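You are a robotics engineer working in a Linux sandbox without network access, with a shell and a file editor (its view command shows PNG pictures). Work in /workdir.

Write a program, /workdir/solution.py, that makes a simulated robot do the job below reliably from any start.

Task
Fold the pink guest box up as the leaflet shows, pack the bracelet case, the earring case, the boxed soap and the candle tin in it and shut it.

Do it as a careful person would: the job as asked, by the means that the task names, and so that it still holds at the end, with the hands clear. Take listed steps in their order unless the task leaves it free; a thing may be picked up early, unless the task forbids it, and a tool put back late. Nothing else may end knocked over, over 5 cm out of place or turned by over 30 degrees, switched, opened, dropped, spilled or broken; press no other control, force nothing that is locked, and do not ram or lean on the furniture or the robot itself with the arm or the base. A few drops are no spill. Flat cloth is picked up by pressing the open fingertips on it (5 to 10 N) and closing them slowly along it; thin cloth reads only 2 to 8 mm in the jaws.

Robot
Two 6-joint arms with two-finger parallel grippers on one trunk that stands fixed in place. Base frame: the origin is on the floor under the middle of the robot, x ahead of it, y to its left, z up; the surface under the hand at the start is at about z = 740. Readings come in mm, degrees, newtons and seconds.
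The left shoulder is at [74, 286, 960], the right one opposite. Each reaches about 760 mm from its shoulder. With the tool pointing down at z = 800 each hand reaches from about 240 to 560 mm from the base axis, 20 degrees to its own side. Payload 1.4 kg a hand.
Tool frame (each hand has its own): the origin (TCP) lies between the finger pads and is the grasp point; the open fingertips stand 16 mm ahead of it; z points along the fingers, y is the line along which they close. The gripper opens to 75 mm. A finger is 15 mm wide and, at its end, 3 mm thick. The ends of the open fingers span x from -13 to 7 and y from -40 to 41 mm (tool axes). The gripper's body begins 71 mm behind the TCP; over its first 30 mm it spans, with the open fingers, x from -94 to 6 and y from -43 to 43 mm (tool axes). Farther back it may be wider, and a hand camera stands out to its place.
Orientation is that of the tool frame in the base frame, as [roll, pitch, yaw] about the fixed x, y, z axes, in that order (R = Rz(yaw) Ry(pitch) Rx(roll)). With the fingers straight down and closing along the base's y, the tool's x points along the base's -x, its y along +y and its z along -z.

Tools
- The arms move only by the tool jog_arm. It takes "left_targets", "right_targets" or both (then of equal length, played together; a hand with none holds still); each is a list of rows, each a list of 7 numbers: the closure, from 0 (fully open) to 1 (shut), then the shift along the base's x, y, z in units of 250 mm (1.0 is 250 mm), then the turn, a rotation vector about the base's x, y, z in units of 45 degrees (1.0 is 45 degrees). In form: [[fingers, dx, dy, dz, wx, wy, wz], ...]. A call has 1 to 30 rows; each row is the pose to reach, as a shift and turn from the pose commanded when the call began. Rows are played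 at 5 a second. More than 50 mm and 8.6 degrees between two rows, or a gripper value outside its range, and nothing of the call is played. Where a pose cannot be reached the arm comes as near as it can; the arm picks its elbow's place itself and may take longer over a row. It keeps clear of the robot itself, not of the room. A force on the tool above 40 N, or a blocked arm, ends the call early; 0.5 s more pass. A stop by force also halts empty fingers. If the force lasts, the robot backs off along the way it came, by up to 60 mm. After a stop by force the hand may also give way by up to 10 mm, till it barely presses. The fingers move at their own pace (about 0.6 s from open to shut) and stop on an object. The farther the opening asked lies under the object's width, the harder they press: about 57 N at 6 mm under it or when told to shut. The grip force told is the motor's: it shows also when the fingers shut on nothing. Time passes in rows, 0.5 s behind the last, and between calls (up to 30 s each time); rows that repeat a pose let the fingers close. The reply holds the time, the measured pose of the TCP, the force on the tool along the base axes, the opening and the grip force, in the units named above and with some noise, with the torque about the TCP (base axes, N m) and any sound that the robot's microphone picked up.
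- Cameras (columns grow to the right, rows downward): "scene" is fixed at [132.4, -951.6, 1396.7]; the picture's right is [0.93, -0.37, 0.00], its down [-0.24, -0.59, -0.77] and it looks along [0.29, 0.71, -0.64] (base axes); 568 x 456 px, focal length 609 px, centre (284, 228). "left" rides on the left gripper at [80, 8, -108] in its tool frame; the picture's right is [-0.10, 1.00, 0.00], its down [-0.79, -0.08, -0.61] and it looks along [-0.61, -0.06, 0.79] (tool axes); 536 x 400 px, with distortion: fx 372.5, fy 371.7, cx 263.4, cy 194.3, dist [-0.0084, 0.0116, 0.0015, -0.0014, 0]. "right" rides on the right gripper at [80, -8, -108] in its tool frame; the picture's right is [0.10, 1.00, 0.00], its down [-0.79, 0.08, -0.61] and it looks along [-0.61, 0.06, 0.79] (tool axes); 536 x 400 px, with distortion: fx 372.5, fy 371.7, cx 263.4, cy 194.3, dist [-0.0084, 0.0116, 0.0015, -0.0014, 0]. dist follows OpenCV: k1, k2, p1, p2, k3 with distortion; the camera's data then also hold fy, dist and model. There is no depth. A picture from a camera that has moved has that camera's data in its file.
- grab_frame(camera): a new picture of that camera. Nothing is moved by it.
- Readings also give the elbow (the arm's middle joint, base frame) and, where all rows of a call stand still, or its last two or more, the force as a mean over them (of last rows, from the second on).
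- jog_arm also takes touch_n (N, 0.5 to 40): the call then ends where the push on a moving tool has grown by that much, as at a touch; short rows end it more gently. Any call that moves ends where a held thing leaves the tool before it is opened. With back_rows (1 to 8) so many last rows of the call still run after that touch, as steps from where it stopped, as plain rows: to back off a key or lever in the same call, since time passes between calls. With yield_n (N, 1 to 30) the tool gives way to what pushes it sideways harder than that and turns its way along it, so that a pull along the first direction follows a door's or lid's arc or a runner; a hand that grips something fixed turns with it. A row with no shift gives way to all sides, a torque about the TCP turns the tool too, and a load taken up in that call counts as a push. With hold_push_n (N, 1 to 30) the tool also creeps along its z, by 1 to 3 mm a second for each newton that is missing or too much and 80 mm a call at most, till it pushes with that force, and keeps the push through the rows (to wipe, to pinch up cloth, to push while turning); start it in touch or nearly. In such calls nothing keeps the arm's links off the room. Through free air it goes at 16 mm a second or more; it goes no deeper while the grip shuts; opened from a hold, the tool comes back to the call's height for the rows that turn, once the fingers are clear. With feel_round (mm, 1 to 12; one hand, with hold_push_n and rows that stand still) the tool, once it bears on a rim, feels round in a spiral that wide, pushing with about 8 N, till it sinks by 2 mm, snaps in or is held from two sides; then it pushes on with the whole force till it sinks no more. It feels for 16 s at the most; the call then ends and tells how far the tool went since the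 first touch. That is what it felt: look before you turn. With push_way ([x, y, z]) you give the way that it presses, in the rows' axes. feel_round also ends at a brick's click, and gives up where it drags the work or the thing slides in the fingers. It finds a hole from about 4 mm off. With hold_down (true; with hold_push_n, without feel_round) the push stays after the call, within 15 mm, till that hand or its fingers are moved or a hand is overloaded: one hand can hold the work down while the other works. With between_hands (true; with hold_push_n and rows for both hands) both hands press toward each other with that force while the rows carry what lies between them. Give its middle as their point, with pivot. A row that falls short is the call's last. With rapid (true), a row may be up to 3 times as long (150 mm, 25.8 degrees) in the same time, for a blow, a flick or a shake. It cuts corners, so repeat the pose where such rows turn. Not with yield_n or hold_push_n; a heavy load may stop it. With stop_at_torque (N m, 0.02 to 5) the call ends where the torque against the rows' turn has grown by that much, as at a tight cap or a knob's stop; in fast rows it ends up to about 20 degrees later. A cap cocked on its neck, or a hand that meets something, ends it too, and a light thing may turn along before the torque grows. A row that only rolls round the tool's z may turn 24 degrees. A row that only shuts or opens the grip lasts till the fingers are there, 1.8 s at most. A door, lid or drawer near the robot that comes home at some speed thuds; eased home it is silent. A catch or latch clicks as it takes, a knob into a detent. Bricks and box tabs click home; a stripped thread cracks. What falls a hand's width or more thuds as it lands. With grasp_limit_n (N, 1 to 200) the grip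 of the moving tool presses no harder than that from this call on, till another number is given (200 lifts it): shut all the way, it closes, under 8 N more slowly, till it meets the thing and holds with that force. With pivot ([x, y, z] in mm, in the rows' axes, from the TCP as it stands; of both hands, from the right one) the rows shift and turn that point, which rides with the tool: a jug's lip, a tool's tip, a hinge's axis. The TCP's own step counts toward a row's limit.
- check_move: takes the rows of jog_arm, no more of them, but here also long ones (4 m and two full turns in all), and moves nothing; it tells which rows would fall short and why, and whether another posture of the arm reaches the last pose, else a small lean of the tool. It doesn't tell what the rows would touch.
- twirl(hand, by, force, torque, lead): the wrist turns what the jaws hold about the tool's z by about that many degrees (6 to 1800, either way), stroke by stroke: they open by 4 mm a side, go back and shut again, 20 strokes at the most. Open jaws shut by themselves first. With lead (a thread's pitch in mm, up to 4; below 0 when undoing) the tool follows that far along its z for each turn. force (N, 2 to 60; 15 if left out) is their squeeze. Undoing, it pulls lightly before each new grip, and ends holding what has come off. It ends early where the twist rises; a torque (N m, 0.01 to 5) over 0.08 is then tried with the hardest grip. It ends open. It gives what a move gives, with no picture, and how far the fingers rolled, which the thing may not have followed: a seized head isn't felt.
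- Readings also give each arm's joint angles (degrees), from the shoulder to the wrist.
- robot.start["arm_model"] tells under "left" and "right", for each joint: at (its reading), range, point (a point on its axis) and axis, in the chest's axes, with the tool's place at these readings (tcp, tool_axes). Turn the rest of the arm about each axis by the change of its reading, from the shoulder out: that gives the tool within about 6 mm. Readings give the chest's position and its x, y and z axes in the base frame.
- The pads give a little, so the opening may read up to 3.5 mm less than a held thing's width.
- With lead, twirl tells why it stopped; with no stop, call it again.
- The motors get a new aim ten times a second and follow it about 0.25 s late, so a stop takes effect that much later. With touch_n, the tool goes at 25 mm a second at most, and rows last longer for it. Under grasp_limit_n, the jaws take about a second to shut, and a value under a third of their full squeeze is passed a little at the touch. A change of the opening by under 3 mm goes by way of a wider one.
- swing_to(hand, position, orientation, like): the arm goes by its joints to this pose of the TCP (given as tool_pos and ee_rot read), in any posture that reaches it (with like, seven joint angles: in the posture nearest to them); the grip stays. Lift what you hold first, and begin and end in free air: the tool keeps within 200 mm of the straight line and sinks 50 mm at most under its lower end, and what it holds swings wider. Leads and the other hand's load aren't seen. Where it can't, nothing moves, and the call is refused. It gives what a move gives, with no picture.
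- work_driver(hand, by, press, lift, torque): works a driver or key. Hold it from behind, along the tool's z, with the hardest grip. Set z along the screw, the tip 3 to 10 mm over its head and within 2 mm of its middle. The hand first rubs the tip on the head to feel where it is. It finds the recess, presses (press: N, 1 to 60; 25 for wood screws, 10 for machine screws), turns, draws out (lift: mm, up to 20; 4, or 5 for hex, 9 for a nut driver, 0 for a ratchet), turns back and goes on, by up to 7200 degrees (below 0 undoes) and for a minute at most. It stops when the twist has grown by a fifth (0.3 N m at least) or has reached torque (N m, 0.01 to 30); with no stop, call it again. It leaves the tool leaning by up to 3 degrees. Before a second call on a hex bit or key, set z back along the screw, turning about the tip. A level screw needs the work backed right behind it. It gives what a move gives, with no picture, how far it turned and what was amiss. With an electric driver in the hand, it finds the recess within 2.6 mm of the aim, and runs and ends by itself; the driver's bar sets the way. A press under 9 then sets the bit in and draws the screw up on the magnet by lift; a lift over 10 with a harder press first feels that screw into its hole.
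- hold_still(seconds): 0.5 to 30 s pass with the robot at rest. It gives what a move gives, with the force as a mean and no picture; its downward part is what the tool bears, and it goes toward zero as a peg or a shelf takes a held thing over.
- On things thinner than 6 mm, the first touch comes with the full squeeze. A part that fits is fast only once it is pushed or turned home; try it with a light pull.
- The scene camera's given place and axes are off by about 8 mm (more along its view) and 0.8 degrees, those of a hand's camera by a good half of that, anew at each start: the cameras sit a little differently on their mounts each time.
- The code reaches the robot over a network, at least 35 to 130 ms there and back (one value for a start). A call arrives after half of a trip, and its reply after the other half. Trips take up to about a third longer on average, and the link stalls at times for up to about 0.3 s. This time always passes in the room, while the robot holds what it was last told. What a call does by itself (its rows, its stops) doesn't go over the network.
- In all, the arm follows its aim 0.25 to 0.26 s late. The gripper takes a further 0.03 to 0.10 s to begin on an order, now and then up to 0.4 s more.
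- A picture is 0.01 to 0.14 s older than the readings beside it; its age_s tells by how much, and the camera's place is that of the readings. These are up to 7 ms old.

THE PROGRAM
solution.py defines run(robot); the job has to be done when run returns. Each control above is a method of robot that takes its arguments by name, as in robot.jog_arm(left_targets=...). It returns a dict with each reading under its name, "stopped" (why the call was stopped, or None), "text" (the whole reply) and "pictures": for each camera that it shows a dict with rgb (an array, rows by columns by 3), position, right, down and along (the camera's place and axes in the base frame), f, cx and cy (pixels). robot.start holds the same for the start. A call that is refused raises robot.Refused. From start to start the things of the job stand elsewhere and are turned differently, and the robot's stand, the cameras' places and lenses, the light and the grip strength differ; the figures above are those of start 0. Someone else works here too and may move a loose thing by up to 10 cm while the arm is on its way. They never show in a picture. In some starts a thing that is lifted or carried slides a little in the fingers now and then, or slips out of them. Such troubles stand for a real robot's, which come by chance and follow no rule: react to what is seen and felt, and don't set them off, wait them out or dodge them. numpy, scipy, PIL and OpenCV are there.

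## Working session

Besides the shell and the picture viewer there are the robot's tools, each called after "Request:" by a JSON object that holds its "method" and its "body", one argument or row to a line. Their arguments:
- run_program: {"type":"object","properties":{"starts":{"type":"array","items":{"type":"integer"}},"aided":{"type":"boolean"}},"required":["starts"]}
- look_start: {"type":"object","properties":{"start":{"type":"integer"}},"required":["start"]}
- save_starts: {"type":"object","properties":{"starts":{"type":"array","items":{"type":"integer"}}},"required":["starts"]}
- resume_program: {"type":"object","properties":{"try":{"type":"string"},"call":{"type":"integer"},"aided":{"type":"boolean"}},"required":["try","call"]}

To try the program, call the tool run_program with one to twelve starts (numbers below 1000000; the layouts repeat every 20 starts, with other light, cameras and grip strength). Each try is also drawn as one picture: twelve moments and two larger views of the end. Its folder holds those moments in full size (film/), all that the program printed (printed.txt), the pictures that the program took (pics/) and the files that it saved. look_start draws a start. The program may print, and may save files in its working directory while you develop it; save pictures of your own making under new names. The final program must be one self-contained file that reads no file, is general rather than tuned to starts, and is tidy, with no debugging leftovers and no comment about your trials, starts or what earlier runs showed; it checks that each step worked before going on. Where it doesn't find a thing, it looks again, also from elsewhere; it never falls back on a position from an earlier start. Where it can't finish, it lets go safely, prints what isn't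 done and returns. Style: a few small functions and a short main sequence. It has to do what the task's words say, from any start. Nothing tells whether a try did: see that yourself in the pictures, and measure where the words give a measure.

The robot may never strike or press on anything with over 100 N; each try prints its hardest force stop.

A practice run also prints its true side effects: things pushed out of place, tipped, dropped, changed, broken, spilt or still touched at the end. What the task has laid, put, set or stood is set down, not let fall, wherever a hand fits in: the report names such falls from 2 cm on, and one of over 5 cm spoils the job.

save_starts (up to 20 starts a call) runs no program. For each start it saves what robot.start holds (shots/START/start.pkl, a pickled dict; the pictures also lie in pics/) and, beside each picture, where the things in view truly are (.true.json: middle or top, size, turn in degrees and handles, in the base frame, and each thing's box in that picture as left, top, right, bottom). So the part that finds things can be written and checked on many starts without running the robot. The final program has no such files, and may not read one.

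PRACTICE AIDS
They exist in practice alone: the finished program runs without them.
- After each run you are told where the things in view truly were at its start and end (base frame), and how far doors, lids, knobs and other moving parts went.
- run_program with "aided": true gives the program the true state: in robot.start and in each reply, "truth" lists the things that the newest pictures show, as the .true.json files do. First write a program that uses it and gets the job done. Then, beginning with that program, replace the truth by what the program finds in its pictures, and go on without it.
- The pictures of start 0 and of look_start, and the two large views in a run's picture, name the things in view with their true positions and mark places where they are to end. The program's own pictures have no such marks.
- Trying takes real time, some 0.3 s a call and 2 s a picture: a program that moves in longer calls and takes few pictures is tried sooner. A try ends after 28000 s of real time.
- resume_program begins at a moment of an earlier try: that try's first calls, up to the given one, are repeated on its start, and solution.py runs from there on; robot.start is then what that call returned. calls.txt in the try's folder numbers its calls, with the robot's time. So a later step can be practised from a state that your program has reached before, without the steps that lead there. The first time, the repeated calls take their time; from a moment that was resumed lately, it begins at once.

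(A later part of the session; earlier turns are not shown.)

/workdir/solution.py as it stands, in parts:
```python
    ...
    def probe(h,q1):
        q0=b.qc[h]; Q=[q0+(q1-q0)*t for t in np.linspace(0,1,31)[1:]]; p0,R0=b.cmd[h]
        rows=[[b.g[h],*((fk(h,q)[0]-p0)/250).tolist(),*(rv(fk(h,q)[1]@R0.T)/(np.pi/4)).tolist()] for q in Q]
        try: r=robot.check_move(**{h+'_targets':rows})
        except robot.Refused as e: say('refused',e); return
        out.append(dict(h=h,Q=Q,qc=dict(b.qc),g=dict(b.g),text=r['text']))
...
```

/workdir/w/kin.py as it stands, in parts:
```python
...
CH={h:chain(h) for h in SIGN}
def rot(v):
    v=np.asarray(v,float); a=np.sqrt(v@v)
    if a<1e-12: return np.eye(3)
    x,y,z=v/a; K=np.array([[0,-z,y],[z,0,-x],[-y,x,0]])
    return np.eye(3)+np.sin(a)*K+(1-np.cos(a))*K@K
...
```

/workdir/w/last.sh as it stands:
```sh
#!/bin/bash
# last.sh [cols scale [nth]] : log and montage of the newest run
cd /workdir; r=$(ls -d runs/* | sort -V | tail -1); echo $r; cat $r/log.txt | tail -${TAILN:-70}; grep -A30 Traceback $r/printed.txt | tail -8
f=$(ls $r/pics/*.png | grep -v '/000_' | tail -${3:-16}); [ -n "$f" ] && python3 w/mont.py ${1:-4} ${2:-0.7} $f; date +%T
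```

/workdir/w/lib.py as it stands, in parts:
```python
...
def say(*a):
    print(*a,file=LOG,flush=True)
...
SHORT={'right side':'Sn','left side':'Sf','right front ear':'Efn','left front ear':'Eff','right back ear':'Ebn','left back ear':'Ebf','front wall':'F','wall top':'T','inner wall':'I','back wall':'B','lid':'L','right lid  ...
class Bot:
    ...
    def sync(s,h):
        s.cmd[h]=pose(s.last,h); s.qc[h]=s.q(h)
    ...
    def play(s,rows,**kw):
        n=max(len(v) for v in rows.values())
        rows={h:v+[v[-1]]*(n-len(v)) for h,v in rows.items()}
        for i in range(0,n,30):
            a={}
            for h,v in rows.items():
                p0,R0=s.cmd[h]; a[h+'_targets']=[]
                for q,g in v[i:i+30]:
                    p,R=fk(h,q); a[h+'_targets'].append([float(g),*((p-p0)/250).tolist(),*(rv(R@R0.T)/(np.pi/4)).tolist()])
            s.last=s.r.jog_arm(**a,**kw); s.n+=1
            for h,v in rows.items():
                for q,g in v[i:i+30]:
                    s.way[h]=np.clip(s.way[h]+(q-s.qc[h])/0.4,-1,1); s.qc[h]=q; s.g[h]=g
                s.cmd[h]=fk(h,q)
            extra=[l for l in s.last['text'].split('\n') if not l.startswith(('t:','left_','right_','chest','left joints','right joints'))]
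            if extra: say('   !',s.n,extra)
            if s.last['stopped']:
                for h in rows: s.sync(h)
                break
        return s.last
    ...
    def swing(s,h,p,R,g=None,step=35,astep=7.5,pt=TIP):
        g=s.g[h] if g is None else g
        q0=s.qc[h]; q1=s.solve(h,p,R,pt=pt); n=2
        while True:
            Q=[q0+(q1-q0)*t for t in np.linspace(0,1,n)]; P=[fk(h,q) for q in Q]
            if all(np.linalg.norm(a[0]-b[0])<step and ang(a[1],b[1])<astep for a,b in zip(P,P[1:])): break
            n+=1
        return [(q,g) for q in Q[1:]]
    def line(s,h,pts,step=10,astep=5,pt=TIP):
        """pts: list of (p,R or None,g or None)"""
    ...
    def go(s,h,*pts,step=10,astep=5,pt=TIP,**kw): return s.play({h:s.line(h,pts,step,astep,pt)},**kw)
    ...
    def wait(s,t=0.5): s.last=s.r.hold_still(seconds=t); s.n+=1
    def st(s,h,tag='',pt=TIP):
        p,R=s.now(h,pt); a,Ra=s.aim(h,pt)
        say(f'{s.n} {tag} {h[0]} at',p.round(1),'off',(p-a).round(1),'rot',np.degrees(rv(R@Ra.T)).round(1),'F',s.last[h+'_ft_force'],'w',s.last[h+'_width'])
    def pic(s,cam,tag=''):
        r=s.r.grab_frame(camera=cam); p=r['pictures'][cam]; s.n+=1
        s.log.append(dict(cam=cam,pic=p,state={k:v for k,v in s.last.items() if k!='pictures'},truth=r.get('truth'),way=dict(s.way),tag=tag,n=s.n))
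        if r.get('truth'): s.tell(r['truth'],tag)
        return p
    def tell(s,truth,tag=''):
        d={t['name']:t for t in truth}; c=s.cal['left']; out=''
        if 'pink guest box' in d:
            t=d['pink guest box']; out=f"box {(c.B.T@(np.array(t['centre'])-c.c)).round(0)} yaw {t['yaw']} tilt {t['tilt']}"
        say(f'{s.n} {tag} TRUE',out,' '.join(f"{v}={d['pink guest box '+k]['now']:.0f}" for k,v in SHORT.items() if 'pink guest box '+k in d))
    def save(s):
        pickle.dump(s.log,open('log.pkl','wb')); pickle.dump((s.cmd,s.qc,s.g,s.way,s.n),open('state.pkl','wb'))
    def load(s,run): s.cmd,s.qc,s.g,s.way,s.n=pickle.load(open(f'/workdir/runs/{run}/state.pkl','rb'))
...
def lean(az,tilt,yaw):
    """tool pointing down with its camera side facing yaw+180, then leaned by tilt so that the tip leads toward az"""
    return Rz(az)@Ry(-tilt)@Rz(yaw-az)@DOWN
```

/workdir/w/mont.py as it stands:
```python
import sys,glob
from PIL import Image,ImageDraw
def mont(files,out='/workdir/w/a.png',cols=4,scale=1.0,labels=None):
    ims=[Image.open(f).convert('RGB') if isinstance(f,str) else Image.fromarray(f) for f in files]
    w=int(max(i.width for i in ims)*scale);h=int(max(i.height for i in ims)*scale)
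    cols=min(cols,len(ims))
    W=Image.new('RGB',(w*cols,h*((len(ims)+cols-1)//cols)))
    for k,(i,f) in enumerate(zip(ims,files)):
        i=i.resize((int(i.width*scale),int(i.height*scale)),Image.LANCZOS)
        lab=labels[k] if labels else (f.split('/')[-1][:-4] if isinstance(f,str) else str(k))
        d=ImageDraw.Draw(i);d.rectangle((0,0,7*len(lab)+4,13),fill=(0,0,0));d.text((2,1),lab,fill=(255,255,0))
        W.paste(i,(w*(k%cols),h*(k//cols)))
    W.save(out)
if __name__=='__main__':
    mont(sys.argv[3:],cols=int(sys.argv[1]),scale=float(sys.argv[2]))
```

Request:
{"method": "run_program", "body": {
  "starts": [17]
}}

```text
start 17: the program ran to its end; ended at 121 s after 595 calls; force stops 0; side effects: none; picture: runs/006_start17/film.png
truly, at the start (base frame, mm): pink guest box middle [348.0, -28.0, 750.0], turned 180.0 degrees; bracelet case middle [478.0, 340.0, 760.0], turned 69.0 degrees; pink guest box inside top [348.0, -30.0, 752.0], turned 180.0 degrees; earring case middle [278.0, 437.0, 753.0], turned -94.0 degrees; boxed soap middle [210.0, 180.0, 760.0], turned 60.0 degrees; candle tin middle [366.0, -557.0, 753.0], turned 57.0 degrees; pink guest box inner wall middle [348.0, 149.0, 750.0], turned to 0.0 degrees (shut 90.0, open 0.0); pink guest box wall top middle [348.0, 120.0, 750.0], turned to -0.0 degrees (shut 90.0, open 0.0); pink guest box front wall middle [348.0, 90.0, 750.0], turned to -0.0 degrees (shut 90.0, open 0.0); pink guest box lid flap middle [348.0, -368.0, 750.0], turned to 0.0 degrees (shut 90.0, open 0.0); pink guest box right front ear middle [235.0, 89.0, 750.0], turned to -0.0 degrees (shut 90.0, open 0.0); pink guest box left front ear middle [461.0, 89.0, 750.0], turned to -0.0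 degrees (shut 90.0, open 0.0); pink guest box right lid wing middle [245.0, -263.0, 750.0], turned to 0.0 degrees (shut 90.0, open 0.0); pink guest box lid middle [348.0, -260.0, 750.0], turned to 0.0 degrees (shut 90.0, open 0.0); pink guest box right side middle [235.0, -28.0, 750.0], turned to 0.0 degrees (shut 90.0, open 0.0); packing board middle [348.0, -50.0, 744.0], turned -90.0 degrees
truly, at the end (base frame, mm): pink guest box middle [348.0, -28.0, 750.0], turned 180.0 degrees; bracelet case middle [478.0, 340.0, 760.0], turned 69.0 degrees; pink guest box inside top [348.0, -30.0, 752.0], turned 180.0 degrees; earring case middle [278.0, 437.0, 753.0], turned -94.0 degrees; boxed soap middle [210.0, 180.0, 760.0], turned 60.0 degrees; candle tin middle [366.0, -557.0, 753.0], turned 57.0 degrees; packing board middle [348.0, -50.0, 744.0], turned -90.0 degrees; pink guest box left side middle [461.0, -28.0, 750.0], turned to 0.0 degrees (shut 90.0, open 0.0); pink guest box back wall middle [348.0, -147.0, 750.0], turned to -0.0 degrees (shut 90.0, open 0.0); pink guest box left back ear middle [461.0, -146.0, 750.0], turned to 0.0 degrees (shut 90.0, open 0.0); pink guest box right side middle [235.0, -28.0, 750.0], turned to 0.0 degrees (shut 90.0, open 0.0); pink guest box lid flap middle [348.0, -368.0, 750.0], turned to 0.0 degrees (shut 90.0, open 0.0); pink guest box front wall middle [348.0, 90.0, 750.0], turned to -0.0 degrees (shut 90.0, open 0.0); pink guest box left front ear middle [461.0, 89.0, 750.0], turned to -0.0 degrees (shut 90.0, open 0.0); pink guest box left lid wing middle [451.0, -263.0, 750.0], turned to 0.0 degrees (shut 90.0, open 0.0); pink guest box lid middle [348.0, -260.0, 750.0], turned to 0.0 degrees (shut 90.0, open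 0.0)
truly, parts that move: pink guest box inner wall turns from 90 (shut) to 0 (open) degrees: 0 at the start, 0 to 0 on the way, 0 at the end; pink guest box wall top turns from 90 (shut) to 0 (open) degrees: -0 at the start, -0 to -0 on the way, -0 at the end; pink guest box front wall turns from 90 (shut) to 0 (open) degrees: -0 at the start, -0 to -0 on the way, -0 at the end; pink guest box lid flap turns from 90 (shut) to 0 (open) degrees: 0 at the start, 0 to 0 on the way, 0 at the end; pink guest box right front ear turns from 90 (shut) to 0 (open) degrees: -0 at the start, -0 to -0 on the way, -0 at the end; pink guest box left front ear turns from 90 (shut) to 0 (open) degrees: -0 at the start, -0 to -0 on the way, -0 at the end; pink guest box right lid wing turns from 90 (shut) to 0 (open) degrees: 0 at the start, 0 to 0 on the way, 0 at the end; pink guest box lid turns from 90 (shut) to 0 (open) degrees: 0 at the start, 0 to 0 on the way, 0 at the end
```

```bash
cd /workdir; w/last.sh; python3 - <<'E'
import pickle,glob,collections,re
O=pickle.load(open(sorted(glob.glob('runs/*/probe.pkl'))[-1],'rb'))
for o in O[:6]+O[200:206]: print(o['text'][:330])
print(collections.Counter(m for o in O for m in set(re.findall(r'row \d+: ([^;]*);',o['text']))))
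E
```

```text
runs/006_start17
15:55:43
every row is in reach
every row is in reach
every row is in reach
right hand would fall short: row 30 (row 30: the arm would meet the robot's body; short by 11.0 mm and 3.0 degrees; no clear posture reaches the last pose from here; it does with the tool turned by [-9.0, 12.0, -1.0] degrees about the base axes)
every row is in reach
right hand would fall short: row 26, 27, 28, 29, 30 (row 26: the arm would meet the robot's body; short by 5.0 mm and 1.0 degrees; no clear posture reaches the last pose from here; it does with the tool turned by [-15.0, 3.0, 0.0] degrees about the base axes)
right hand would fall short: row 16, 17, 18, 19, 20, 21, 22, 23, 24, 25, 26, 27, 28, 29, 30 (row 16: the arm would meet the other arm; short by 14.0 mm and 0.0 degrees; no clear posture reaches the last pose from here; it does with the tool turned by [12.0, -9.0, 3.0] degrees about the base axes)
right hand would fall short: row 13, 14, 15, 16, 17, 18, 19, 20, 21, 22, 23, 24, 25, 26, 27, 28, 29, 30 (row 13: the arm would meet the other arm; short by 5.0 mm and 1.0 degrees; no clear posture reaches the last pose from here; it does with the tool turned by [10.0, -11.0, -1.0] degrees about the base axes)
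right hand would fall short: row 15, 16, 17, 18, 19, 20, 21, 22, 23, 24, 25, 26, 27, 28, 29, 30 (row 15: the arm would meet the other arm; short by 9.0 mm and 2.0 degrees; no clear posture reaches the last pose from here)
right hand would fall short: row 15, 16, 17, 18, 19, 20, 21, 22, 23, 24, 25, 26, 27, 28, 29, 30 (row 15: the arm would meet the other arm; short by 17.0 mm and 2.0 degrees; another posture of the arm reaches the last pose)
right hand would fall short: row 18, 19, 20, 21, 22, 23, 24, 25, 26, 27, 28, 29, 30 (row 18: the arm would meet the other arm; short by 17.0 mm and 1.0 degrees; no clear posture reaches the last pose from here; it does with the tool turned by [0.0, -14.0, -5.0] degrees about the base axes)
right hand would fall short: row 15, 16, 17, 18, 19, 20, 21, 22, 23, 24, 25, 26, 27, 28, 29, 30 (row 15: the arm would meet the other arm; short by 7.0 mm and 2.0 degrees; another posture of the arm reaches the last pose)
Counter({'the arm would meet the other arm': 313, "the arm would meet the robot's body": 82})
```

```bash
cd /workdir; cat > w/t8.py <<'E'
import sys; sys.path.insert(0,'w')
from kin import *; import pickle,glob,re
from scipy.optimize import least_squares
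O=pickle.load(open('runs/006_start17/probe.pkl','rb'))
def frames(h,q):
    ax,pt,tcp=CH[h]; R=np.eye(3); t=np.zeros(3); F=[]
    for a,p,x in zip(ax,pt,np.radians(q-[0,0,0,0,90,0])):
        M=rot(a*x); t=t+R@(p-M@p); R=R@M; F.append((R,R@p+t))
    F.append((R,R@tcp+t)); return F
# capsules: frame, a, b, ra, rb, follows finger
CAP=[(6,(0,3,11),(-2,13,-52),5,12,1),(6,(-2,3,9),(-55,10,-45),5,10,1),(6,(-80,8,-60),(-5,12,-58),10,12,1),
 (6,(-12,28,-80),(-76,28,-80),18,18,2),(6,(-44,0,-95),(-44,0,-160),32,32,0),(6,(80,0,-108),(10,0,-115),20,8,0),
 (4,(-40,0,0),(10,0,0),32,32,0),(3,(0,-10,0),(0,10,0),35,35,0),(2,(-60,0,40),(-60,0,245),30,30,0),(2,(0,-15,0),(0,15,0),42,42,0),(1,(0,0,0),(0,0,264),32,32,0)]
X0=np.array([[*a,*b,ra,rb] for f,a,b,ra,rb,k in CAP],float)
def balls(F,g,X):
    P=[];Rr=[];I=[]
    for i,((f,_,_,_,_,k),x) in enumerate(zip(CAP,X)):
        t=np.linspace(0,1,6)[:,None]; p=x[:3]+(x[3:6]-x[:3])*t; r=x[6]+(x[7]-x[6])*t[:,0]
        if k==1: p=p+[0,37.5*(1-g),0]
        if k: p=np.vstack([p,p*[1,-1,1]]); r=np.r_[r,r]
        P.append(p@F[f][0].T+F[f][1]);Rr.append(r);I+=[i]*len(r)
    return np.vstack(P),np.concatenate(Rr),np.array(I)
S=[]
for o in O:
    m=re.search(r'\(row (\d+): ([^;]*);',o['text'])
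    if not m: S.append(('ok',frames('right',o['Q'][-1]),frames('left',o['qc']['left']),o['g'])); continue
    k=int(m[1])-1
    if k<1: continue
    S.append(('body' if 'body' in m[2] else 'arm',frames('right',(o['Q'][k]+o['Q'][k-1])/2),frames('left',o['qc']['left']),o['g']))
def dist(s,X,pl):
    P,r,I=balls(s[1],s[3]['right'],X)
    d=np.c_[P[:,0]-pl[0],abs(P[:,2]-(pl[1]+pl[2])/2)-(pl[1]-pl[2])/2]; db=np.linalg.norm(np.maximum(d,0),axis=1)+np.minimum(d.max(1),0)-r; db[I==10]=999
    P2,r2,I2=balls(s[2],s[3]['left'],X); da=np.linalg.norm(P[:,None]-P2,axis=2)-r[:,None]-r2; i,j=np.unravel_index(da.argmin(),da.shape)
    return db.min(),da.min(),I[db.argmin()],(I[i],I2[j])
import collections
def report(X,pl):
    B=collections.defaultdict(list)
    for s in S:
        db,da,i,ij=dist(s,X,pl)
        if s[0]=='body': B['body',int(i)].append(db)
        elif s[0]=='arm': B['arm',tuple(sorted(map(int,ij)))].append(da)
        else: B['okb',0].append(db);B['oka',0].append(da)
    for k in sorted(B):
        if len(B[k])>3: print(k,len(B[k]),np.percentile(B[k],[0,10,50,90,100]).round(0))
pl0=np.array([155,868,805.])
report(X0,pl0)
def res(v):
    X=X0+v[:X0.size].reshape(X0.shape); pl=pl0+v[-4:-1]; m=v[-1]+10; out=[]
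    for s in S:
        db,da,_,_=dist(s,X,pl); out.append(db-m if s[0]=='body' else da-m if s[0]=='arm' else min(0,min(db,da)-m))
    return np.r_[np.array(out)/3,v[:-4]/6,v[-4:]/20]
v=least_squares(res,np.zeros(X0.size+4),loss='soft_l1',max_nfev=8,diff_step=None).x
X=X0+v[:X0.size].reshape(X0.shape); print(X.round(0),pl0+v[-4:-1],v[-1]+10); report(X,pl0+v[-4:-1])
E
time python3 w/t8.py
```

```text
Still running in the background as job /tmp/bash_jobs.1000/44158c46704a (pid 1615).
```

```bash
cat /tmp/bash_jobs.1000/44158c46704a/stdout /tmp/bash_jobs.1000/44158c46704a/stderr
```

```text
('arm', (0, 2)) 14 [-20. -19. -14.   5.  12.]
('arm', (0, 3)) 14 [-20. -17.  -1.  17.  34.]
('arm', (1, 2)) 9 [-18. -16. -12.  -0.  17.]
('arm', (1, 3)) 13 [-21. -21. -18.   5.   9.]
('arm', (2, 2)) 8 [-16. -13.   7.  16.  18.]
('arm', (2, 3)) 70 [-24. -21. -13.   9.  25.]
('arm', (2, 4)) 6 [-32. -32. -28. -14.  -7.]
('arm', (2, 5)) 8 [-25. -22. -13.   7.  12.]
('arm', (3, 3)) 60 [-30. -25.  -8.  17.  28.]
('arm', (3, 4)) 6 [-31. -31.  -7.  17.  31.]
('arm', (3, 5)) 18 [-29. -27. -16.   1.  14.]
('arm', (3, 6)) 32 [ 4. 10. 22. 28. 30.]
('arm', (4, 5)) 17 [-42. -36. -20.  -6.  -4.]
('arm', (5, 6)) 12 [-18. -16.  -6.   5.  11.]
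('arm', (6, 6)) 14 [12. 20. 28. 32. 33.]
('body', 0) 21 [-3. -2.  4. 12. 14.]
('body', 2) 4 [-2. -1.  4.  9. 10.]
('body', 3) 32 [-14.  -7.   1.   5.   7.]
('body', 5) 22 [-28. -27. -13.  -0.   6.]
('oka', 0) 175 [-36. -23.  16. 473. 548.]
('okb', 0) 175 [-21.  12. 115. 218. 256.]
[[   5.    6.   13.    0.   16.  -51.    8.    5.]
 [  -2.    3.    8.  -56.   11.  -44.    5.    8.]
 [ -84.   12.  -63.   -6.   17.  -61.    5.    4.]
 [  -9.   37.  -81.  -82.   34.  -80.    7.    8.]
 [ -41.   -2. -104.  -42.    1. -160.   14.   33.]
 [  87.   -6. -107.    9.    1. -110.    6.    5.]
 [ -60.   -7.    2.   11.    2.   -1.   44.   34.]
 [  -1.  -12.    0.    0.   12.    1.   38.   37.]
 [ -59.    0.   40.  -59.    0.  245.   31.   31.]
 [  -0.  -15.   -0.    0.   15.    0.   42.   42.]
 [   0.    0.    0.    0.   -0.  264.   32.   32.]] [170.23 869.36 801.51] -10.424773939002897
('arm', (0, 0)) 6 [-13. -11.  -7.   2.   4.]
('arm', (0, 1)) 7 [-10. -10.  -7.  -5.  -3.]
('arm', (1, 3)) 7 [-10. -10.  -5.  -3.  -2.]
('arm', (2, 3)) 7 [-9. -8. -3.  3.  5.]
('arm', (2, 5)) 4 [-6. -5. -2.  1.  2.]
('arm', (3, 3)) 8 [-11. -11.  -9.  -5.  -4.]
('arm', (3, 5)) 5 [-9. -8. -8. -4. -2.]
('arm', (3, 6)) 53 [-18. -12.  -6.   0.   6.]
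('arm', (4, 5)) 8 [-4. -4.  1.  8. 10.]
('arm', (4, 6)) 4 [-14. -12.  -7.  -6.  -6.]
('arm', (5, 6)) 21 [-22. -11.  -4.   1.   6.]
('arm', (6, 6)) 152 [-26. -19. -11.  -5.   1.]
('arm', (6, 7)) 14 [-12. -11.  -4.   4.   5.]
('body', 0) 25 [-15. -14.  -9.  -5.   2.]
('body', 1) 6 [-13. -11.  -7.  -4.  -3.]
('body', 2) 4 [-5. -5. -3. -1. -1.]
('body', 3) 27 [-16. -15. -10.  -3.  -2.]
('body', 5) 16 [-18. -17. -13.  -6.   7.]
('oka', 0) 175 [-16.  -7.  20. 475. 548.]
('okb', 0) 175 [-13.   4. 103. 211. 247.]

real	13m45.033s
user	13m43.272s
sys	0m0.231s
```

```bash
cd /workdir; python3 - <<'E'
s=open('w/lib.py').read()
s=s.replace("""            if s.last['stopped']:
""","""            if s.last['stopped'] or 'out of reach' in s.last['text']:
""").replace("for h in rows: s.sync(h)","for h in rows:\n                    if s.last['stopped'] or h+' hand out of reach' in s.last['text']: s.sync(h)")
open('w/lib.py','w').write(s)
E
cat > solution.py <<'E'
import sys; sys.path.insert(0,'/workdir/w')
from lib import *
def run(robot):
    C=pickle.load(open('/workdir/w/C.pkl','rb')); b=Bot(robot,{h:C['003_start6',h] for h in SIGN})
    try:
        RL=lean(-70,35,-70); RR=lean(0,25,80)
        b.play({'left':b.swing('left',[30,65,40],RL,1),'right':b.swing('right',[-150,-55,40],RR,1)})
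        for z in (10,-4,-14):
            b.go('left',([30,65,z],),step=5); b.st('left',z)
        for z in (10,2,-3,-6):
            b.go('right',([-150,-55,z],),step=5); b.st('right',z)
        b.pic('right');b.pic('left')
        for x in (-142,-136,-130):
            b.go('right',([x,-55,-6],),step=3); b.st('right',x); b.pic('right')
        for a in (10,20,40,60,80,100):
            b.go('right',([-86.5-44*np.cos(np.radians(a)),-55,-3+44*np.sin(np.radians(a))],),step=4); b.st('right',a); b.pic('right')
        b.pic('scene');b.pic('left')
        b.go('right',([-140,-55,60],)); b.pic('right'); b.wait(3); b.pic('right'); b.st('left')
    finally: b.save()
E
```

```text
(no output)
```

Request:
{"method": "run_program", "body": {
  "starts": [6],
  "aided": true
}}

```text
start 6: the program ran to its end; ended at 31 s after 34 calls; force stops 0; side effects: guest box is still touched; picture: runs/007_start6/film.png
truly, at the start (base frame, mm): pink guest box middle [448.0, -28.0, 750.0], turned 179.0 degrees; bracelet case middle [542.0, 348.0, 760.0], turned -179.0 degrees; pink guest box inside top [448.0, -30.0, 752.0], turned 179.0 degrees; earring case middle [311.0, 179.0, 762.0], turned -176.0 degrees; boxed soap middle [405.0, 372.0, 760.0], turned 118.0 degrees; candle tin middle [414.0, -431.0, 762.0], turned -20.0 degrees; pink guest box right front ear middle [338.0, 92.0, 750.0], turned to -0.0 degrees (shut 90.0, open 0.0); pink guest box lid flap middle [441.0, -368.0, 750.0], turned to 0.0 degrees (shut 90.0, open 0.0); pink guest box inner wall middle [452.0, 149.0, 750.0], turned to 0.0 degrees (shut 90.0, open 0.0); pink guest box wall top middle [451.0, 120.0, 750.0], turned to -0.0 degrees (shut 90.0, open 0.0); pink guest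 box right lid wing middle [340.0, -261.0, 750.0], turned to 0.0 degrees (shut 90.0, open 0.0); pink guest box front wall middle [451.0, 90.0, 750.0], turned to -0.0 degrees (shut 90.0, open 0.0); pink guest box right side middle [335.0, -26.0, 750.0], turned to 0.0 degrees (shut 90.0, open 0.0); pink guest box lid middle [443.0, -259.0, 750.0], turned to 0.0 degrees (shut 90.0, open 0.0); packing board middle [448.0, -50.0, 744.0], turned -91.0 degrees; pink guest box left front ear middle [564.0, 87.0, 750.0], turned to -0.0 degrees (shut 90.0, open 0.0)
truly, at the end (base frame, mm): pink guest box middle [453.0, -30.0, 750.0], turned 180.0 degrees; bracelet case middle [543.0, 348.0, 760.0], turned -179.0 degrees; pink guest box inside top [453.0, -31.0, 752.0], turned 180.0 degrees; earring case middle [311.0, 179.0, 762.0], turned -176.0 degrees; boxed soap middle [405.0, 372.0, 760.0], turned 118.0 degrees; candle tin middle [414.0, -431.0, 762.0], turned -20.0 degrees; pink guest box front wall middle [453.0, 89.0, 750.0], turned to 0.0 degrees (shut 90.0, open 0.0); pink guest box wall top middle [453.0, 118.0, 751.0], turned to -0.0 degrees (shut 90.0, open 0.0); pink guest box right side middle [340.0, -29.0, 751.0], turned to 0.0 degrees (shut 90.0, open 0.0); packing board middle [448.0, -50.0, 744.0], turned -91.0 degrees; pink guest box left front ear middle [566.0, 87.0, 750.0], turned to 0.0 degrees (shut 90.0, open 0.0); pink guest box right back ear middle [339.0, -147.0, 751.0], turned to 0.0 degrees (shut 90.0, open 0.0); pink guest box inner wall middle [453.0, 148.0, 751.0], turned to -0.0 degrees (shut 90.0, open 0.0); pink guest box left side middle [566.0, -30.0, 750.0], turned to 0.0 degrees (shut 90.0, open 0.0); pink guest box right front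 ear middle [340.0, 88.0, 751.0], turned to 0.0 degrees (shut 90.0, open 0.0); pink guest box back wall middle [452.0, -148.0, 750.0], turned to 0.0 degrees (shut 90.0, open 0.0)
truly, parts that move: pink guest box right front ear turns from 90 (shut) to 0 (open) degrees: -0 at the start, -0 to -0 on the way, 0 at the end; pink guest box lid flap turns from 90 (shut) to 0 (open) degrees: 0 at the start, 0 to 0 on the way, 0 at the end; pink guest box inner wall turns from 90 (shut) to 0 (open) degrees: 0 at the start, 0 to 0 on the way, -0 at the end; pink guest box wall top turns from 90 (shut) to 0 (open) degrees: -0 at the start, -0 to -0 on the way, -0 at the end; pink guest box right lid wing turns from 90 (shut) to 0 (open) degrees: 0 at the start, 0 to 0 on the way, 0 at the end; pink guest box front wall turns from 90 (shut) to 0 (open) degrees: -0 at the start, -0 to -0 on the way, 0 at the end; pink guest box right side turns from 90 (shut) to 0 (open) degrees: 0 at the start, 0 to 0 on the way, 0 at the end; pink guest box lid turns from 90 (shut) to 0 (open) degrees: 0 at the start, 0 to 0 on the way, 0 at the end
```

```bash
cd /workdir; w/last.sh 5 0.65 15
```

```text
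runs/007_start6
2 10 l at [29.9 62.5 13.7] off [-0.1 -2.5  3.7] rot [-0.1 -0.2  0.1] F [-0.5, -0.1, 2.1] w 0.0
3 -4 l at [29.3 63.7  2. ] off [-0.7 -1.3  6. ] rot [-0.1 -0.   0. ] F [0.0, -0.1, 3.5] w 0.0
4 -14 l at [29.  63.2  1.3] off [-1.  -1.8 15.3] rot [-0.2  0.1  0. ] F [-3.4, 2.8, 7.3] w 0.0
5 10 r at [-149.4  -53.7   11.2] off [0.6 1.4 1.2] rot [0.1 0.3 0.1] F [-1.1, 0.0, 1.7] w 0.2
6 2 r at [-149.3  -53.9    3.8] off [0.7 1.1 1.8] rot [0.1 0.2 0.1] F [0.0, 0.2, 1.1] w 0.2
7 -3 r at [-148.7  -53.7   -1.1] off [1.3 1.3 2. ] rot [0.2 0.2 0. ] F [-0.1, -0.6, 0.8] w 0.2
8 -6 r at [-149.2  -53.6   -3.1] off [0.8 1.4 2.9] rot [0.2 0.2 0.1] F [-1.1, -0.8, 5.0] w 0.2
9  TRUE box [ 0.  0. -2.] yaw 179.0 tilt 0 Sn=0 Sf=0 Efn=0 Eff=0 Ebn=-0 F=0 T=-0 I=-0 B=0
10  TRUE box [ 0.  0. -2.] yaw 179.0 tilt 0 Sn=0 Sf=0 Efn=0 Eff=0 Ebn=-0 F=0 T=-0 I=-0 B=0
11 -142 r at [-145.2  -53.7   -3.3] off [-3.2  1.3  2.7] rot [-0.1  0.2  0.4] F [-4.0, -3.5, 4.2] w 0.2
12  TRUE box [ 0.  0. -2.] yaw 179.0 tilt 0 Sn=0 Sf=0 Efn=0 Eff=0 Ebn=-0 F=0 T=-0 I=-0 B=0
13 -136 r at [-141.3  -54.8   -3.2] off [-5.3  0.2  2.8] rot [-0.2  0.5  0.5] F [-4.0, -1.3, 3.0] w 0.2
14  TRUE box [ 1.  0. -2.] yaw 179.0 tilt 0 Sn=0 Sf=0 Efn=0 Eff=0 Ebn=0 F=0 T=-0 I=-0 B=-0
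15 -130 r at [-138.5  -54.8   -3.3] off [-8.5  0.2  2.7] rot [-0.4  1.1  0.6] F [-6.5, -3.8, 7.9] w 0.2
16  TRUE box [ 3. -1. -2.] yaw 179.0 tilt 0 Sn=0 Sf=0 Efn=0 Eff=0 Ebn=0 F=0 T=-0 I=-0 B=0
17 10 r at [-135.9  -55.5    0.3] off [-6.  -0.4 -4.4] rot [-0.2  1.1  0.2] F [-0.7, 0.1, -1.0] w 0.2
18  TRUE box [ 5. -2. -2.] yaw 180.0 tilt 0 Sn=0 Sf=0 Efn=0 Eff=0 Ebn=0 F=0 T=-0 I=-0 B=0
19 20 r at [-131.3  -53.9    8.4] off [-3.4  1.1 -3.7] rot [0.  0.9 0.3] F [-0.8, 0.7, -2.0] w 0.2
20  TRUE box [ 5. -2. -2.] yaw 180.0 tilt 0 Sn=0 Sf=0 Efn=0 Eff=0 Ebn=0 F=0 T=-0 I=-0 B=0
21 40 r at [-122.7  -55.3   21.8] off [-2.5 -0.3 -3.4] rot [-0.1  0.6  0.2] F [0.0, 0.0, -1.7] w 0.2
22  TRUE box [ 5. -2. -2.] yaw 180.0 tilt 0 Sn=0 Sf=0 Efn=0 Eff=0 Ebn=0 F=0 T=-0 I=-0 B=0
23 60 r at [-111.3  -56.7   31.6] off [-2.8 -1.6 -3.5] rot [-0.3  0.4  0.1] F [-1.0, -0.4, -1.2] w 0.2
24  TRUE box [ 5. -2. -2.] yaw 180.0 tilt 0 Sn=0 Sf=0 Efn=0 Eff=0 Ebn=0 F=0 T=-0 I=-0 B=0
25 80 r at [-95.3 -55.5  40.8] off [-1.1 -0.5  0.5] rot [ 0.  -0.1  0. ] F [-4.1, -4.7, 0.2] w 0.2
26  TRUE box [ 5. -2. -2.] yaw 180.0 tilt 0 Sn=0 Sf=0 Efn=0 Eff=0 Ebn=0 F=0 T=-0 I=-0 B=0
27 100 r at [-80.2 -54.1  41.1] off [-1.3  0.9  0.8] rot [ 0.1 -0.2  0. ] F [-5.8, -4.7, 1.8] w 0.2
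28  TRUE box [ 5. -2. -2.] yaw 180.0 tilt 0 Sn=0 Sf=0 Efn=0 Eff=0 Ebn=0 F=0 T=-0 I=-0 B=0
29  TRUE box [ 5. -2. -2.] yaw 180.0 tilt 0 Sn=0 Sf=0 Efn=0 Eff=0 Ebn=0 F=0 T=-0 I=-0 B=0
30  TRUE box [ 5. -2. -2.] yaw 180.0 tilt 0 Sn=0 Sf=0 Efn=0 Eff=0 Ebn=0 F=0 T=-0 I=-0 B=0
32  TRUE box [ 5. -2. -2.] yaw 180.0 tilt 0 Sn=0 Sf=0 Efn=0 Eff=0 Ebn=0 F=0 T=-0 I=-0 B=0
34  TRUE box [ 5. -2. -2.] yaw 180.0 tilt 0 Sn=0 Sf=0 Efn=0 Eff=0 Ebn=0 F=0 T=-0 I=-0 B=0
34  l at [31.6 61.5  1.6] off [ 1.6 -3.5 15.6] rot [-0.8 -0.4 -0.1] F [-2.8, 1.8, 5.7] w 0.0
16:13:59
```

View /workdir/w/a.png

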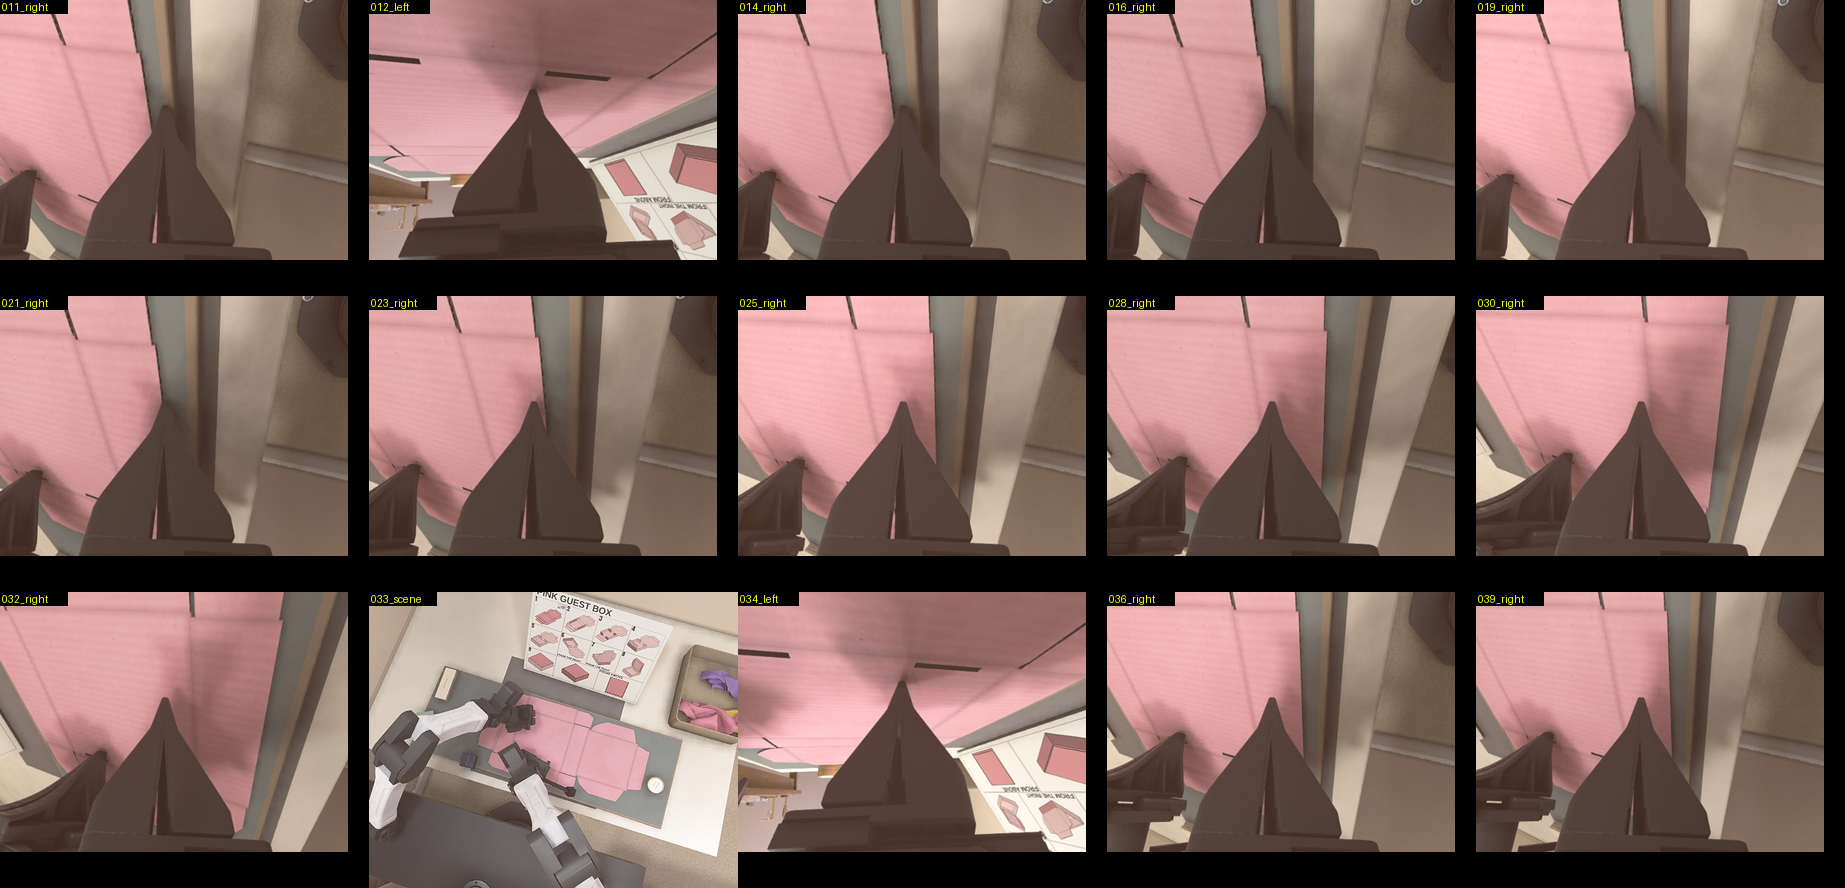

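```bash
cd /workdir; cat >> w/lib.py <<'E'
def tr(b):
    d={t['name']:t for t in b.last['truth']}; c=b.cal['left']; t=d['pink guest box']
    return c.B.T@(np.array(t['centre'])-c.c),{v:d['pink guest box '+k]['now'] for k,v in SHORT.items() if 'pink guest box '+k in d}
E
cat > solution.py <<'E'
import sys; sys.path.insert(0,'/workdir/w')
from lib import *
def run(robot):
    C=pickle.load(open('/workdir/w/C.pkl','rb')); b=Bot(robot,{h:C['003_start6',h] for h in SIGN})
    try:
        RL=lean(-70,35,-70)
        b.play({'left':b.swing('left',[30,65,40],RL,1),'right':b.swing('right',[-150,-55,40],lean(0,0,90),1)})
        b.go('left',([30,65,-30],),step=7); b.st('left')
        V=[('vert blade',lean(0,0,90),1,np.array([0,3,15.5])*[1,-1,1]),
           ('front face',lean(0,0,180-60),None,None),
           ('open 0',lean(0,8,90),0,np.array([0,37.5,15.5])),
           ('open 30',lean(0,30,90),0,np.array([0,37.5,15.5])),
           ('open 45',lean(0,45,90),0,np.array([0,37.5,15.5])),
           ('back corner',lean(0,12,0),1,np.array([-7,0,15.5])),]
        for name,R,g,pt in V:
            if g is None: continue
            c,_=tr(b); x0=c[0]-140; y=-62
            say(name,R@[0,1,0])
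            b.play({'right':b.line('right',[([x0-10,y,25],R,g)],15,8,pt)})
            b.go('right',([x0-8,y,-7],),pt=pt,step=6); b.st('right','down',pt)
            b.go('right',([x0+14,y,-6],),pt=pt,step=3); b.st('right','push',pt); b.tell(b.last['truth']); b.pic('right')
            b.go('right',([x0+14,y,6],),pt=pt,step=1); b.st('right','up',pt); b.tell(b.last['truth'])
            b.go('right',([x0+14,y,14],),pt=pt,step=2); b.st('right','up',pt); b.tell(b.last['truth']); b.pic('right')
            b.go('right',([x0-15,y,25],),pt=pt)
        b.st('left')
    finally: b.save()
E
```

```text
(no output)
```

Request:
{"method": "run_program", "body": {
  "starts": [6],
  "aided": true
}}

```text
start 6: the program ran to its end; ended at 68 s after 42 calls; force stops 0; side effects: guest box is still touched; picture: runs/008_start6/film.png
truly, at the start (base frame, mm): pink guest box middle [448.0, -28.0, 750.0], turned 179.0 degrees; bracelet case middle [542.0, 348.0, 760.0], turned -179.0 degrees; pink guest box inside top [448.0, -30.0, 752.0], turned 179.0 degrees; earring case middle [311.0, 179.0, 762.0], turned -176.0 degrees; boxed soap middle [405.0, 372.0, 760.0], turned 118.0 degrees; candle tin middle [414.0, -431.0, 762.0], turned -20.0 degrees; pink guest box right front ear middle [338.0, 92.0, 750.0], turned to -0.0 degrees (shut 90.0, open 0.0); pink guest box lid flap middle [441.0, -368.0, 750.0], turned to 0.0 degrees (shut 90.0, open 0.0); pink guest box inner wall middle [452.0, 149.0, 750.0], turned to 0.0 degrees (shut 90.0, open 0.0); pink guest box wall top middle [451.0, 120.0, 750.0], turned to -0.0 degrees (shut 90.0, open 0.0); pink guest box right lid wing middle [340.0, -261.0, 750.0], turned to 0.0 degrees (shut 90.0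, open 0.0); pink guest box front wall middle [451.0, 90.0, 750.0], turned to -0.0 degrees (shut 90.0, open 0.0); pink guest box right side middle [335.0, -26.0, 750.0], turned to 0.0 degrees (shut 90.0, open 0.0); pink guest box lid middle [443.0, -259.0, 750.0], turned to 0.0 degrees (shut 90.0, open 0.0); packing board middle [448.0, -50.0, 744.0], turned -91.0 degrees; pink guest box left front ear middle [564.0, 87.0, 750.0], turned to -0.0 degrees (shut 90.0, open 0.0)
truly, at the end (base frame, mm): pink guest box middle [461.0, -35.0, 750.0], turned -177.0 degrees; bracelet case middle [543.0, 348.0, 760.0], turned -179.0 degrees; pink guest box inside top [461.0, -37.0, 752.0], turned -177.0 degrees; earring case middle [311.0, 179.0, 762.0], turned -176.0 degrees; boxed soap middle [406.0, 372.0, 760.0], turned 118.0 degrees; candle tin middle [414.0, -432.0, 762.0], turned -20.0 degrees; pink guest box front wall middle [456.0, 83.0, 750.0], turned to 0.0 degrees (shut 90.0, open 0.0); pink guest box right side middle [348.0, -40.0, 751.0], turned to 0.1 degrees (shut 90.0, open 0.0); pink guest box wall top middle [455.0, 113.0, 751.0], turned to -0.0 degrees (shut 90.0, open 0.0); pink guest box left front ear middle [569.0, 88.0, 751.0], turned to 0.0 degrees (shut 90.0, open 0.0); packing board middle [448.0, -50.0, 744.0], turned -91.0 degrees; pink guest box right back ear middle [354.0, -157.0, 751.0], turned to 0.0 degrees (shut 90.0, open 0.0); pink guest box inner wall middle [453.0, 143.0, 751.0], turned to -0.0 degrees (shut 90.0, open 0.0); pink guest box left side middle [574.0, -30.0, 750.0], turned to 0.0 degrees (shut 90.0, open 0.0); pink guest box right front ear middle [343.0, 78.0, 751.0], turned to 0.0 degrees (shut 90.0, open 0.0); pink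 guest box back wall middle [466.0, -153.0, 750.0], turned to 0.0 degrees (shut 90.0, open 0.0)
truly, parts that move: pink guest box right front ear turns from 90 (shut) to 0 (open) degrees: -0 at the start, -0 to -0 on the way, 0 at the end; pink guest box lid flap turns from 90 (shut) to 0 (open) degrees: 0 at the start, 0 to 0 on the way, 0 at the end; pink guest box inner wall turns from 90 (shut) to 0 (open) degrees: 0 at the start, 0 to 0 on the way, -0 at the end; pink guest box wall top turns from 90 (shut) to 0 (open) degrees: -0 at the start, -0 to -0 on the way, -0 at the end; pink guest box right lid wing turns from 90 (shut) to 0 (open) degrees: 0 at the start, 0 to 0 on the way, 0 at the end; pink guest box front wall turns from 90 (shut) to 0 (open) degrees: -0 at the start, -0 to -0 on the way, 0 at the end; pink guest box right side turns from 90 (shut) to 0 (open) degrees: 0 at the start, 0 to 1.4 on the way, 0.1 at the end; pink guest box lid turns from 90 (shut) to 0 (open) degrees: 0 at the start, 0 to 0 on the way, 0 at the end
```

```bash
cd /workdir; w/last.sh 5 0.65 10 | cut -c1-120
```

```text
runs/008_start6
2  l at [29.7 61.8  0.2] off [-0.3 -3.2 30.2] rot [-1.3  0.5 -0.1] F [-5.3, 4.8, 14.3] w 0.0
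vert blade [-1.  0.  0.]
4 down r at [-146.9  -60.7   -4. ] off [1.1 1.4 3. ] rot [ 0.4 -0.3 -0. ] F [1.1, 2.9, 0.1] w 0.2
5 push r at [-137.5  -61.4   -4.5] off [-11.5   0.7   1.5] rot [0.2 1.6 0.1] F [-3.4, -0.5, 0.9] w 0.2
5  TRUE box [ 1.  0. -2.] yaw 179.0 tilt 0 Sn=-0 Sf=0 Efn=0 Eff=0 Ebn=0 F=0 T=-0 I=-0 B=0
6  TRUE box [ 1.  0. -2.] yaw 179.0 tilt 0 Sn=-0 Sf=0 Efn=0 Eff=0 Ebn=0 F=0 T=-0 I=-0 B=0
7 up r at [-132.   -63.3    1.9] off [-6.  -1.3 -4.1] rot [-0.2  1.2 -0. ] F [-0.5, 0.0, -1.1] w 0.2
7  TRUE box [ 2. -1. -2.] yaw 179.0 tilt 0 Sn=1 Sf=0 Efn=0 Eff=0 Ebn=0 F=0 T=-0 I=-0 B=0
8 up r at [-128.9  -61.7   10.5] off [-2.9  0.3 -3.5] rot [-0.   0.6  0.1] F [-1.1, -1.0, -0.7] w 0.2
8  TRUE box [ 2. -1. -2.] yaw 179.0 tilt 0 Sn=1 Sf=0 Efn=0 Eff=0 Ebn=0 F=0 T=-0 I=-0 B=0
9  TRUE box [ 2. -1. -2.] yaw 179.0 tilt 0 Sn=1 Sf=0 Efn=0 Eff=0 Ebn=0 F=0 T=-0 I=-0 B=0
open 0 [-0.99  0.   -0.14]
12 down r at [-146.6  -59.8   -4.1] off [-0.6  2.2  2.9] rot [0.4 0.1 0. ] F [-1.3, -0.3, 2.3] w 74.8
13 push r at [-135.6  -62.1   -4.5] off [-11.6  -0.1   1.5] rot [-0.2  2.1 -0. ] F [-3.5, -1.0, 0.8] w 74.8
13  TRUE box [ 2. -2. -2.] yaw 179.0 tilt 0 Sn=1 Sf=0 Efn=0 Eff=0 Ebn=0 F=0 T=-0 I=-0 B=0
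14  TRUE box [ 2. -2. -2.] yaw 179.0 tilt 0 Sn=1 Sf=0 Efn=0 Eff=0 Ebn=0 F=0 T=-0 I=-0 B=0
15 up r at [-130.2  -62.2    3.1] off [-6.2 -0.1 -2.9] rot [-0.3  1.4 -0.1] F [-2.2, -0.6, -1.2] w 74.8
15  TRUE box [ 3. -2. -2.] yaw 179.0 tilt 0 Sn=1 Sf=0 Efn=0 Eff=0 Ebn=0 F=0 T=-0 I=-0 B=0
16 up r at [-128.4  -61.5    9.2] off [-4.4  0.5 -4.8] rot [0. 1. 0.] F [-0.3, 0.1, -1.3] w 74.8
16  TRUE box [ 3. -2. -2.] yaw 179.0 tilt 0 Sn=1 Sf=0 Efn=0 Eff=0 Ebn=0 F=0 T=-0 I=-0 B=0
17  TRUE box [ 3. -2. -2.] yaw 179.0 tilt 0 Sn=1 Sf=0 Efn=0 Eff=0 Ebn=0 F=0 T=-0 I=-0 B=0
open 30 [-0.87  0.   -0.5 ]
20 down r at [-144.3  -60.9   -2.7] off [0.7 1.1 4.3] rot [ 0.4 -0.   0.1] F [-0.4, 0.1, 3.2] w 74.7
21 push r at [-131.1  -63.4   -3.1] off [-8.1 -1.4  2.9] rot [-0.4  1.2  0.6] F [-3.6, -0.3, 3.2] w 74.8
21  TRUE box [ 7. -4. -2.] yaw -179.0 tilt 0 Sn=0 Sf=0 Efn=0 Eff=0 Ebn=0 F=0 T=-0 I=-0 B=0
22  TRUE box [ 7. -4. -2.] yaw -179.0 tilt 0 Sn=0 Sf=0 Efn=0 Eff=0 Ebn=0 F=0 T=-0 I=-0 B=0
23 up r at [-129.8  -63.2    1. ] off [-6.8 -1.2 -5. ] rot [-0.2  1.1  0.5] F [-1.5, -0.4, -1.0] w 74.8
23  TRUE box [ 7. -4. -2.] yaw -179.0 tilt 0 Sn=0 Sf=0 Efn=0 Eff=0 Ebn=0 F=0 T=-0 I=-0 B=0
24 up r at [-126.1  -61.6   10.4] off [-3.2  0.4 -3.6] rot [0.2 0.6 0.3] F [-0.3, 1.5, -2.2] w 74.8
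24  TRUE box [ 7. -4. -2.] yaw -179.0 tilt 0 Sn=0 Sf=0 Efn=0 Eff=0 Ebn=0 F=0 T=-0 I=-0 B=0
25  TRUE box [ 7. -4. -2.] yaw -179.0 tilt 0 Sn=0 Sf=0 Efn=0 Eff=0 Ebn=0 F=0 T=-0 I=-0 B=0
open 45 [-0.71  0.   -0.71]
28 down r at [-139.6  -60.7   -2. ] off [1.4 1.3 5. ] rot [ 0.4 -0.3  0.1] F [-2.0, -0.9, 5.1] w 74.7
29 push r at [-125.9  -61.2   -2. ] off [-7.   0.8  4. ] rot [-0.5  0.4  1. ] F [-3.6, -2.4, 0.0] w 74.8
29  TRUE box [11. -5. -2.] yaw -178.0 tilt 0 Sn=0 Sf=0 Efn=0 Eff=0 Ebn=0 F=0 T=-0 I=-0 B=-0
30  TRUE box [11. -6. -2.] yaw -178.0 tilt 0 Sn=0 Sf=0 Efn=0 Eff=0 Ebn=0 F=0 T=-0 I=-0 B=0
31 up r at [-120.7  -62.8    3. ] off [-1.8 -0.8 -3. ] rot [-0.3  0.3  0.2] F [0.8, 4.8, -3.9] w 74.8
31  TRUE box [13. -6. -2.] yaw -177.0 tilt 0 Sn=0 Sf=0 Efn=0 Eff=0 Ebn=0 F=0 T=-0 I=-0 B=0
32 up r at [-120.2  -62.9   11.6] off [-1.3 -0.9 -2.4] rot [-0.1  0.2  0.1] F [-0.8, 0.1, -1.2] w 74.8
32  TRUE box [13. -6. -2.] yaw -177.0 tilt 0 Sn=0 Sf=0 Efn=0 Eff=0 Ebn=0 F=0 T=-0 I=-0 B=0
33  TRUE box [13. -6. -2.] yaw -177.0 tilt 0 Sn=0 Sf=0 Efn=0 Eff=0 Ebn=0 F=0 T=-0 I=-0 B=0
back corner [0. 1. 0.]
36 down r at [-134.1  -60.7   -1.6] off [0.8 1.3 5.4] rot [ 0.1 -0.3  0.2] F [1.0, 1.4, 4.3] w 0.0
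37 push r at [-125.5  -62.2   -2.6] off [-12.6  -0.2   3.4] rot [0.  2.4 0.6] F [-4.8, -1.5, 2.9] w 0.0
37  TRUE box [13. -7. -2.] yaw -177.0 tilt 0 Sn=0 Sf=0 Efn=0 Eff=0 Ebn=0 F=0 T=-0 I=-0 B=0
38  TRUE box [13. -7. -2.] yaw -177.0 tilt 0 Sn=0 Sf=0 Efn=0 Eff=0 Ebn=0 F=0 T=-0 I=-0 B=0
39 up r at [-116.7  -62.     2.6] off [-3.8 -0.  -3.4] rot [0.1 0.9 0.1] F [1.6, 1.6, -2.6] w 0.0
39  TRUE box [13. -7. -2.] yaw -177.0 tilt 0 Sn=0 Sf=0 Efn=0 Eff=0 Ebn=0 F=0 T=-0 I=-0 B=0
40 up r at [-115.5  -61.4    9.8] off [-2.6  0.6 -4.2] rot [0.2 0.7 0.2] F [-1.4, 0.3, -0.8] w 0.0
40  TRUE box [13. -7. -2.] yaw -177.0 tilt 0 Sn=0 Sf=0 Efn=0 Eff=0 Ebn=0 F=0 T=-0 I=-0 B=0
41  TRUE box [13. -7. -2.] yaw -177.0 tilt 0 Sn=0 Sf=0 Efn=0 Eff=0 Ebn=0 F=0 T=-0 I=-0 B=0
42  l at [38.2 57.3  0.4] off [ 8.2 -7.6 30.4] rot [-2.6 -1.4 -0.2] F [-4.5, 3.5, 11.7] w 0.0
16:17:41
```

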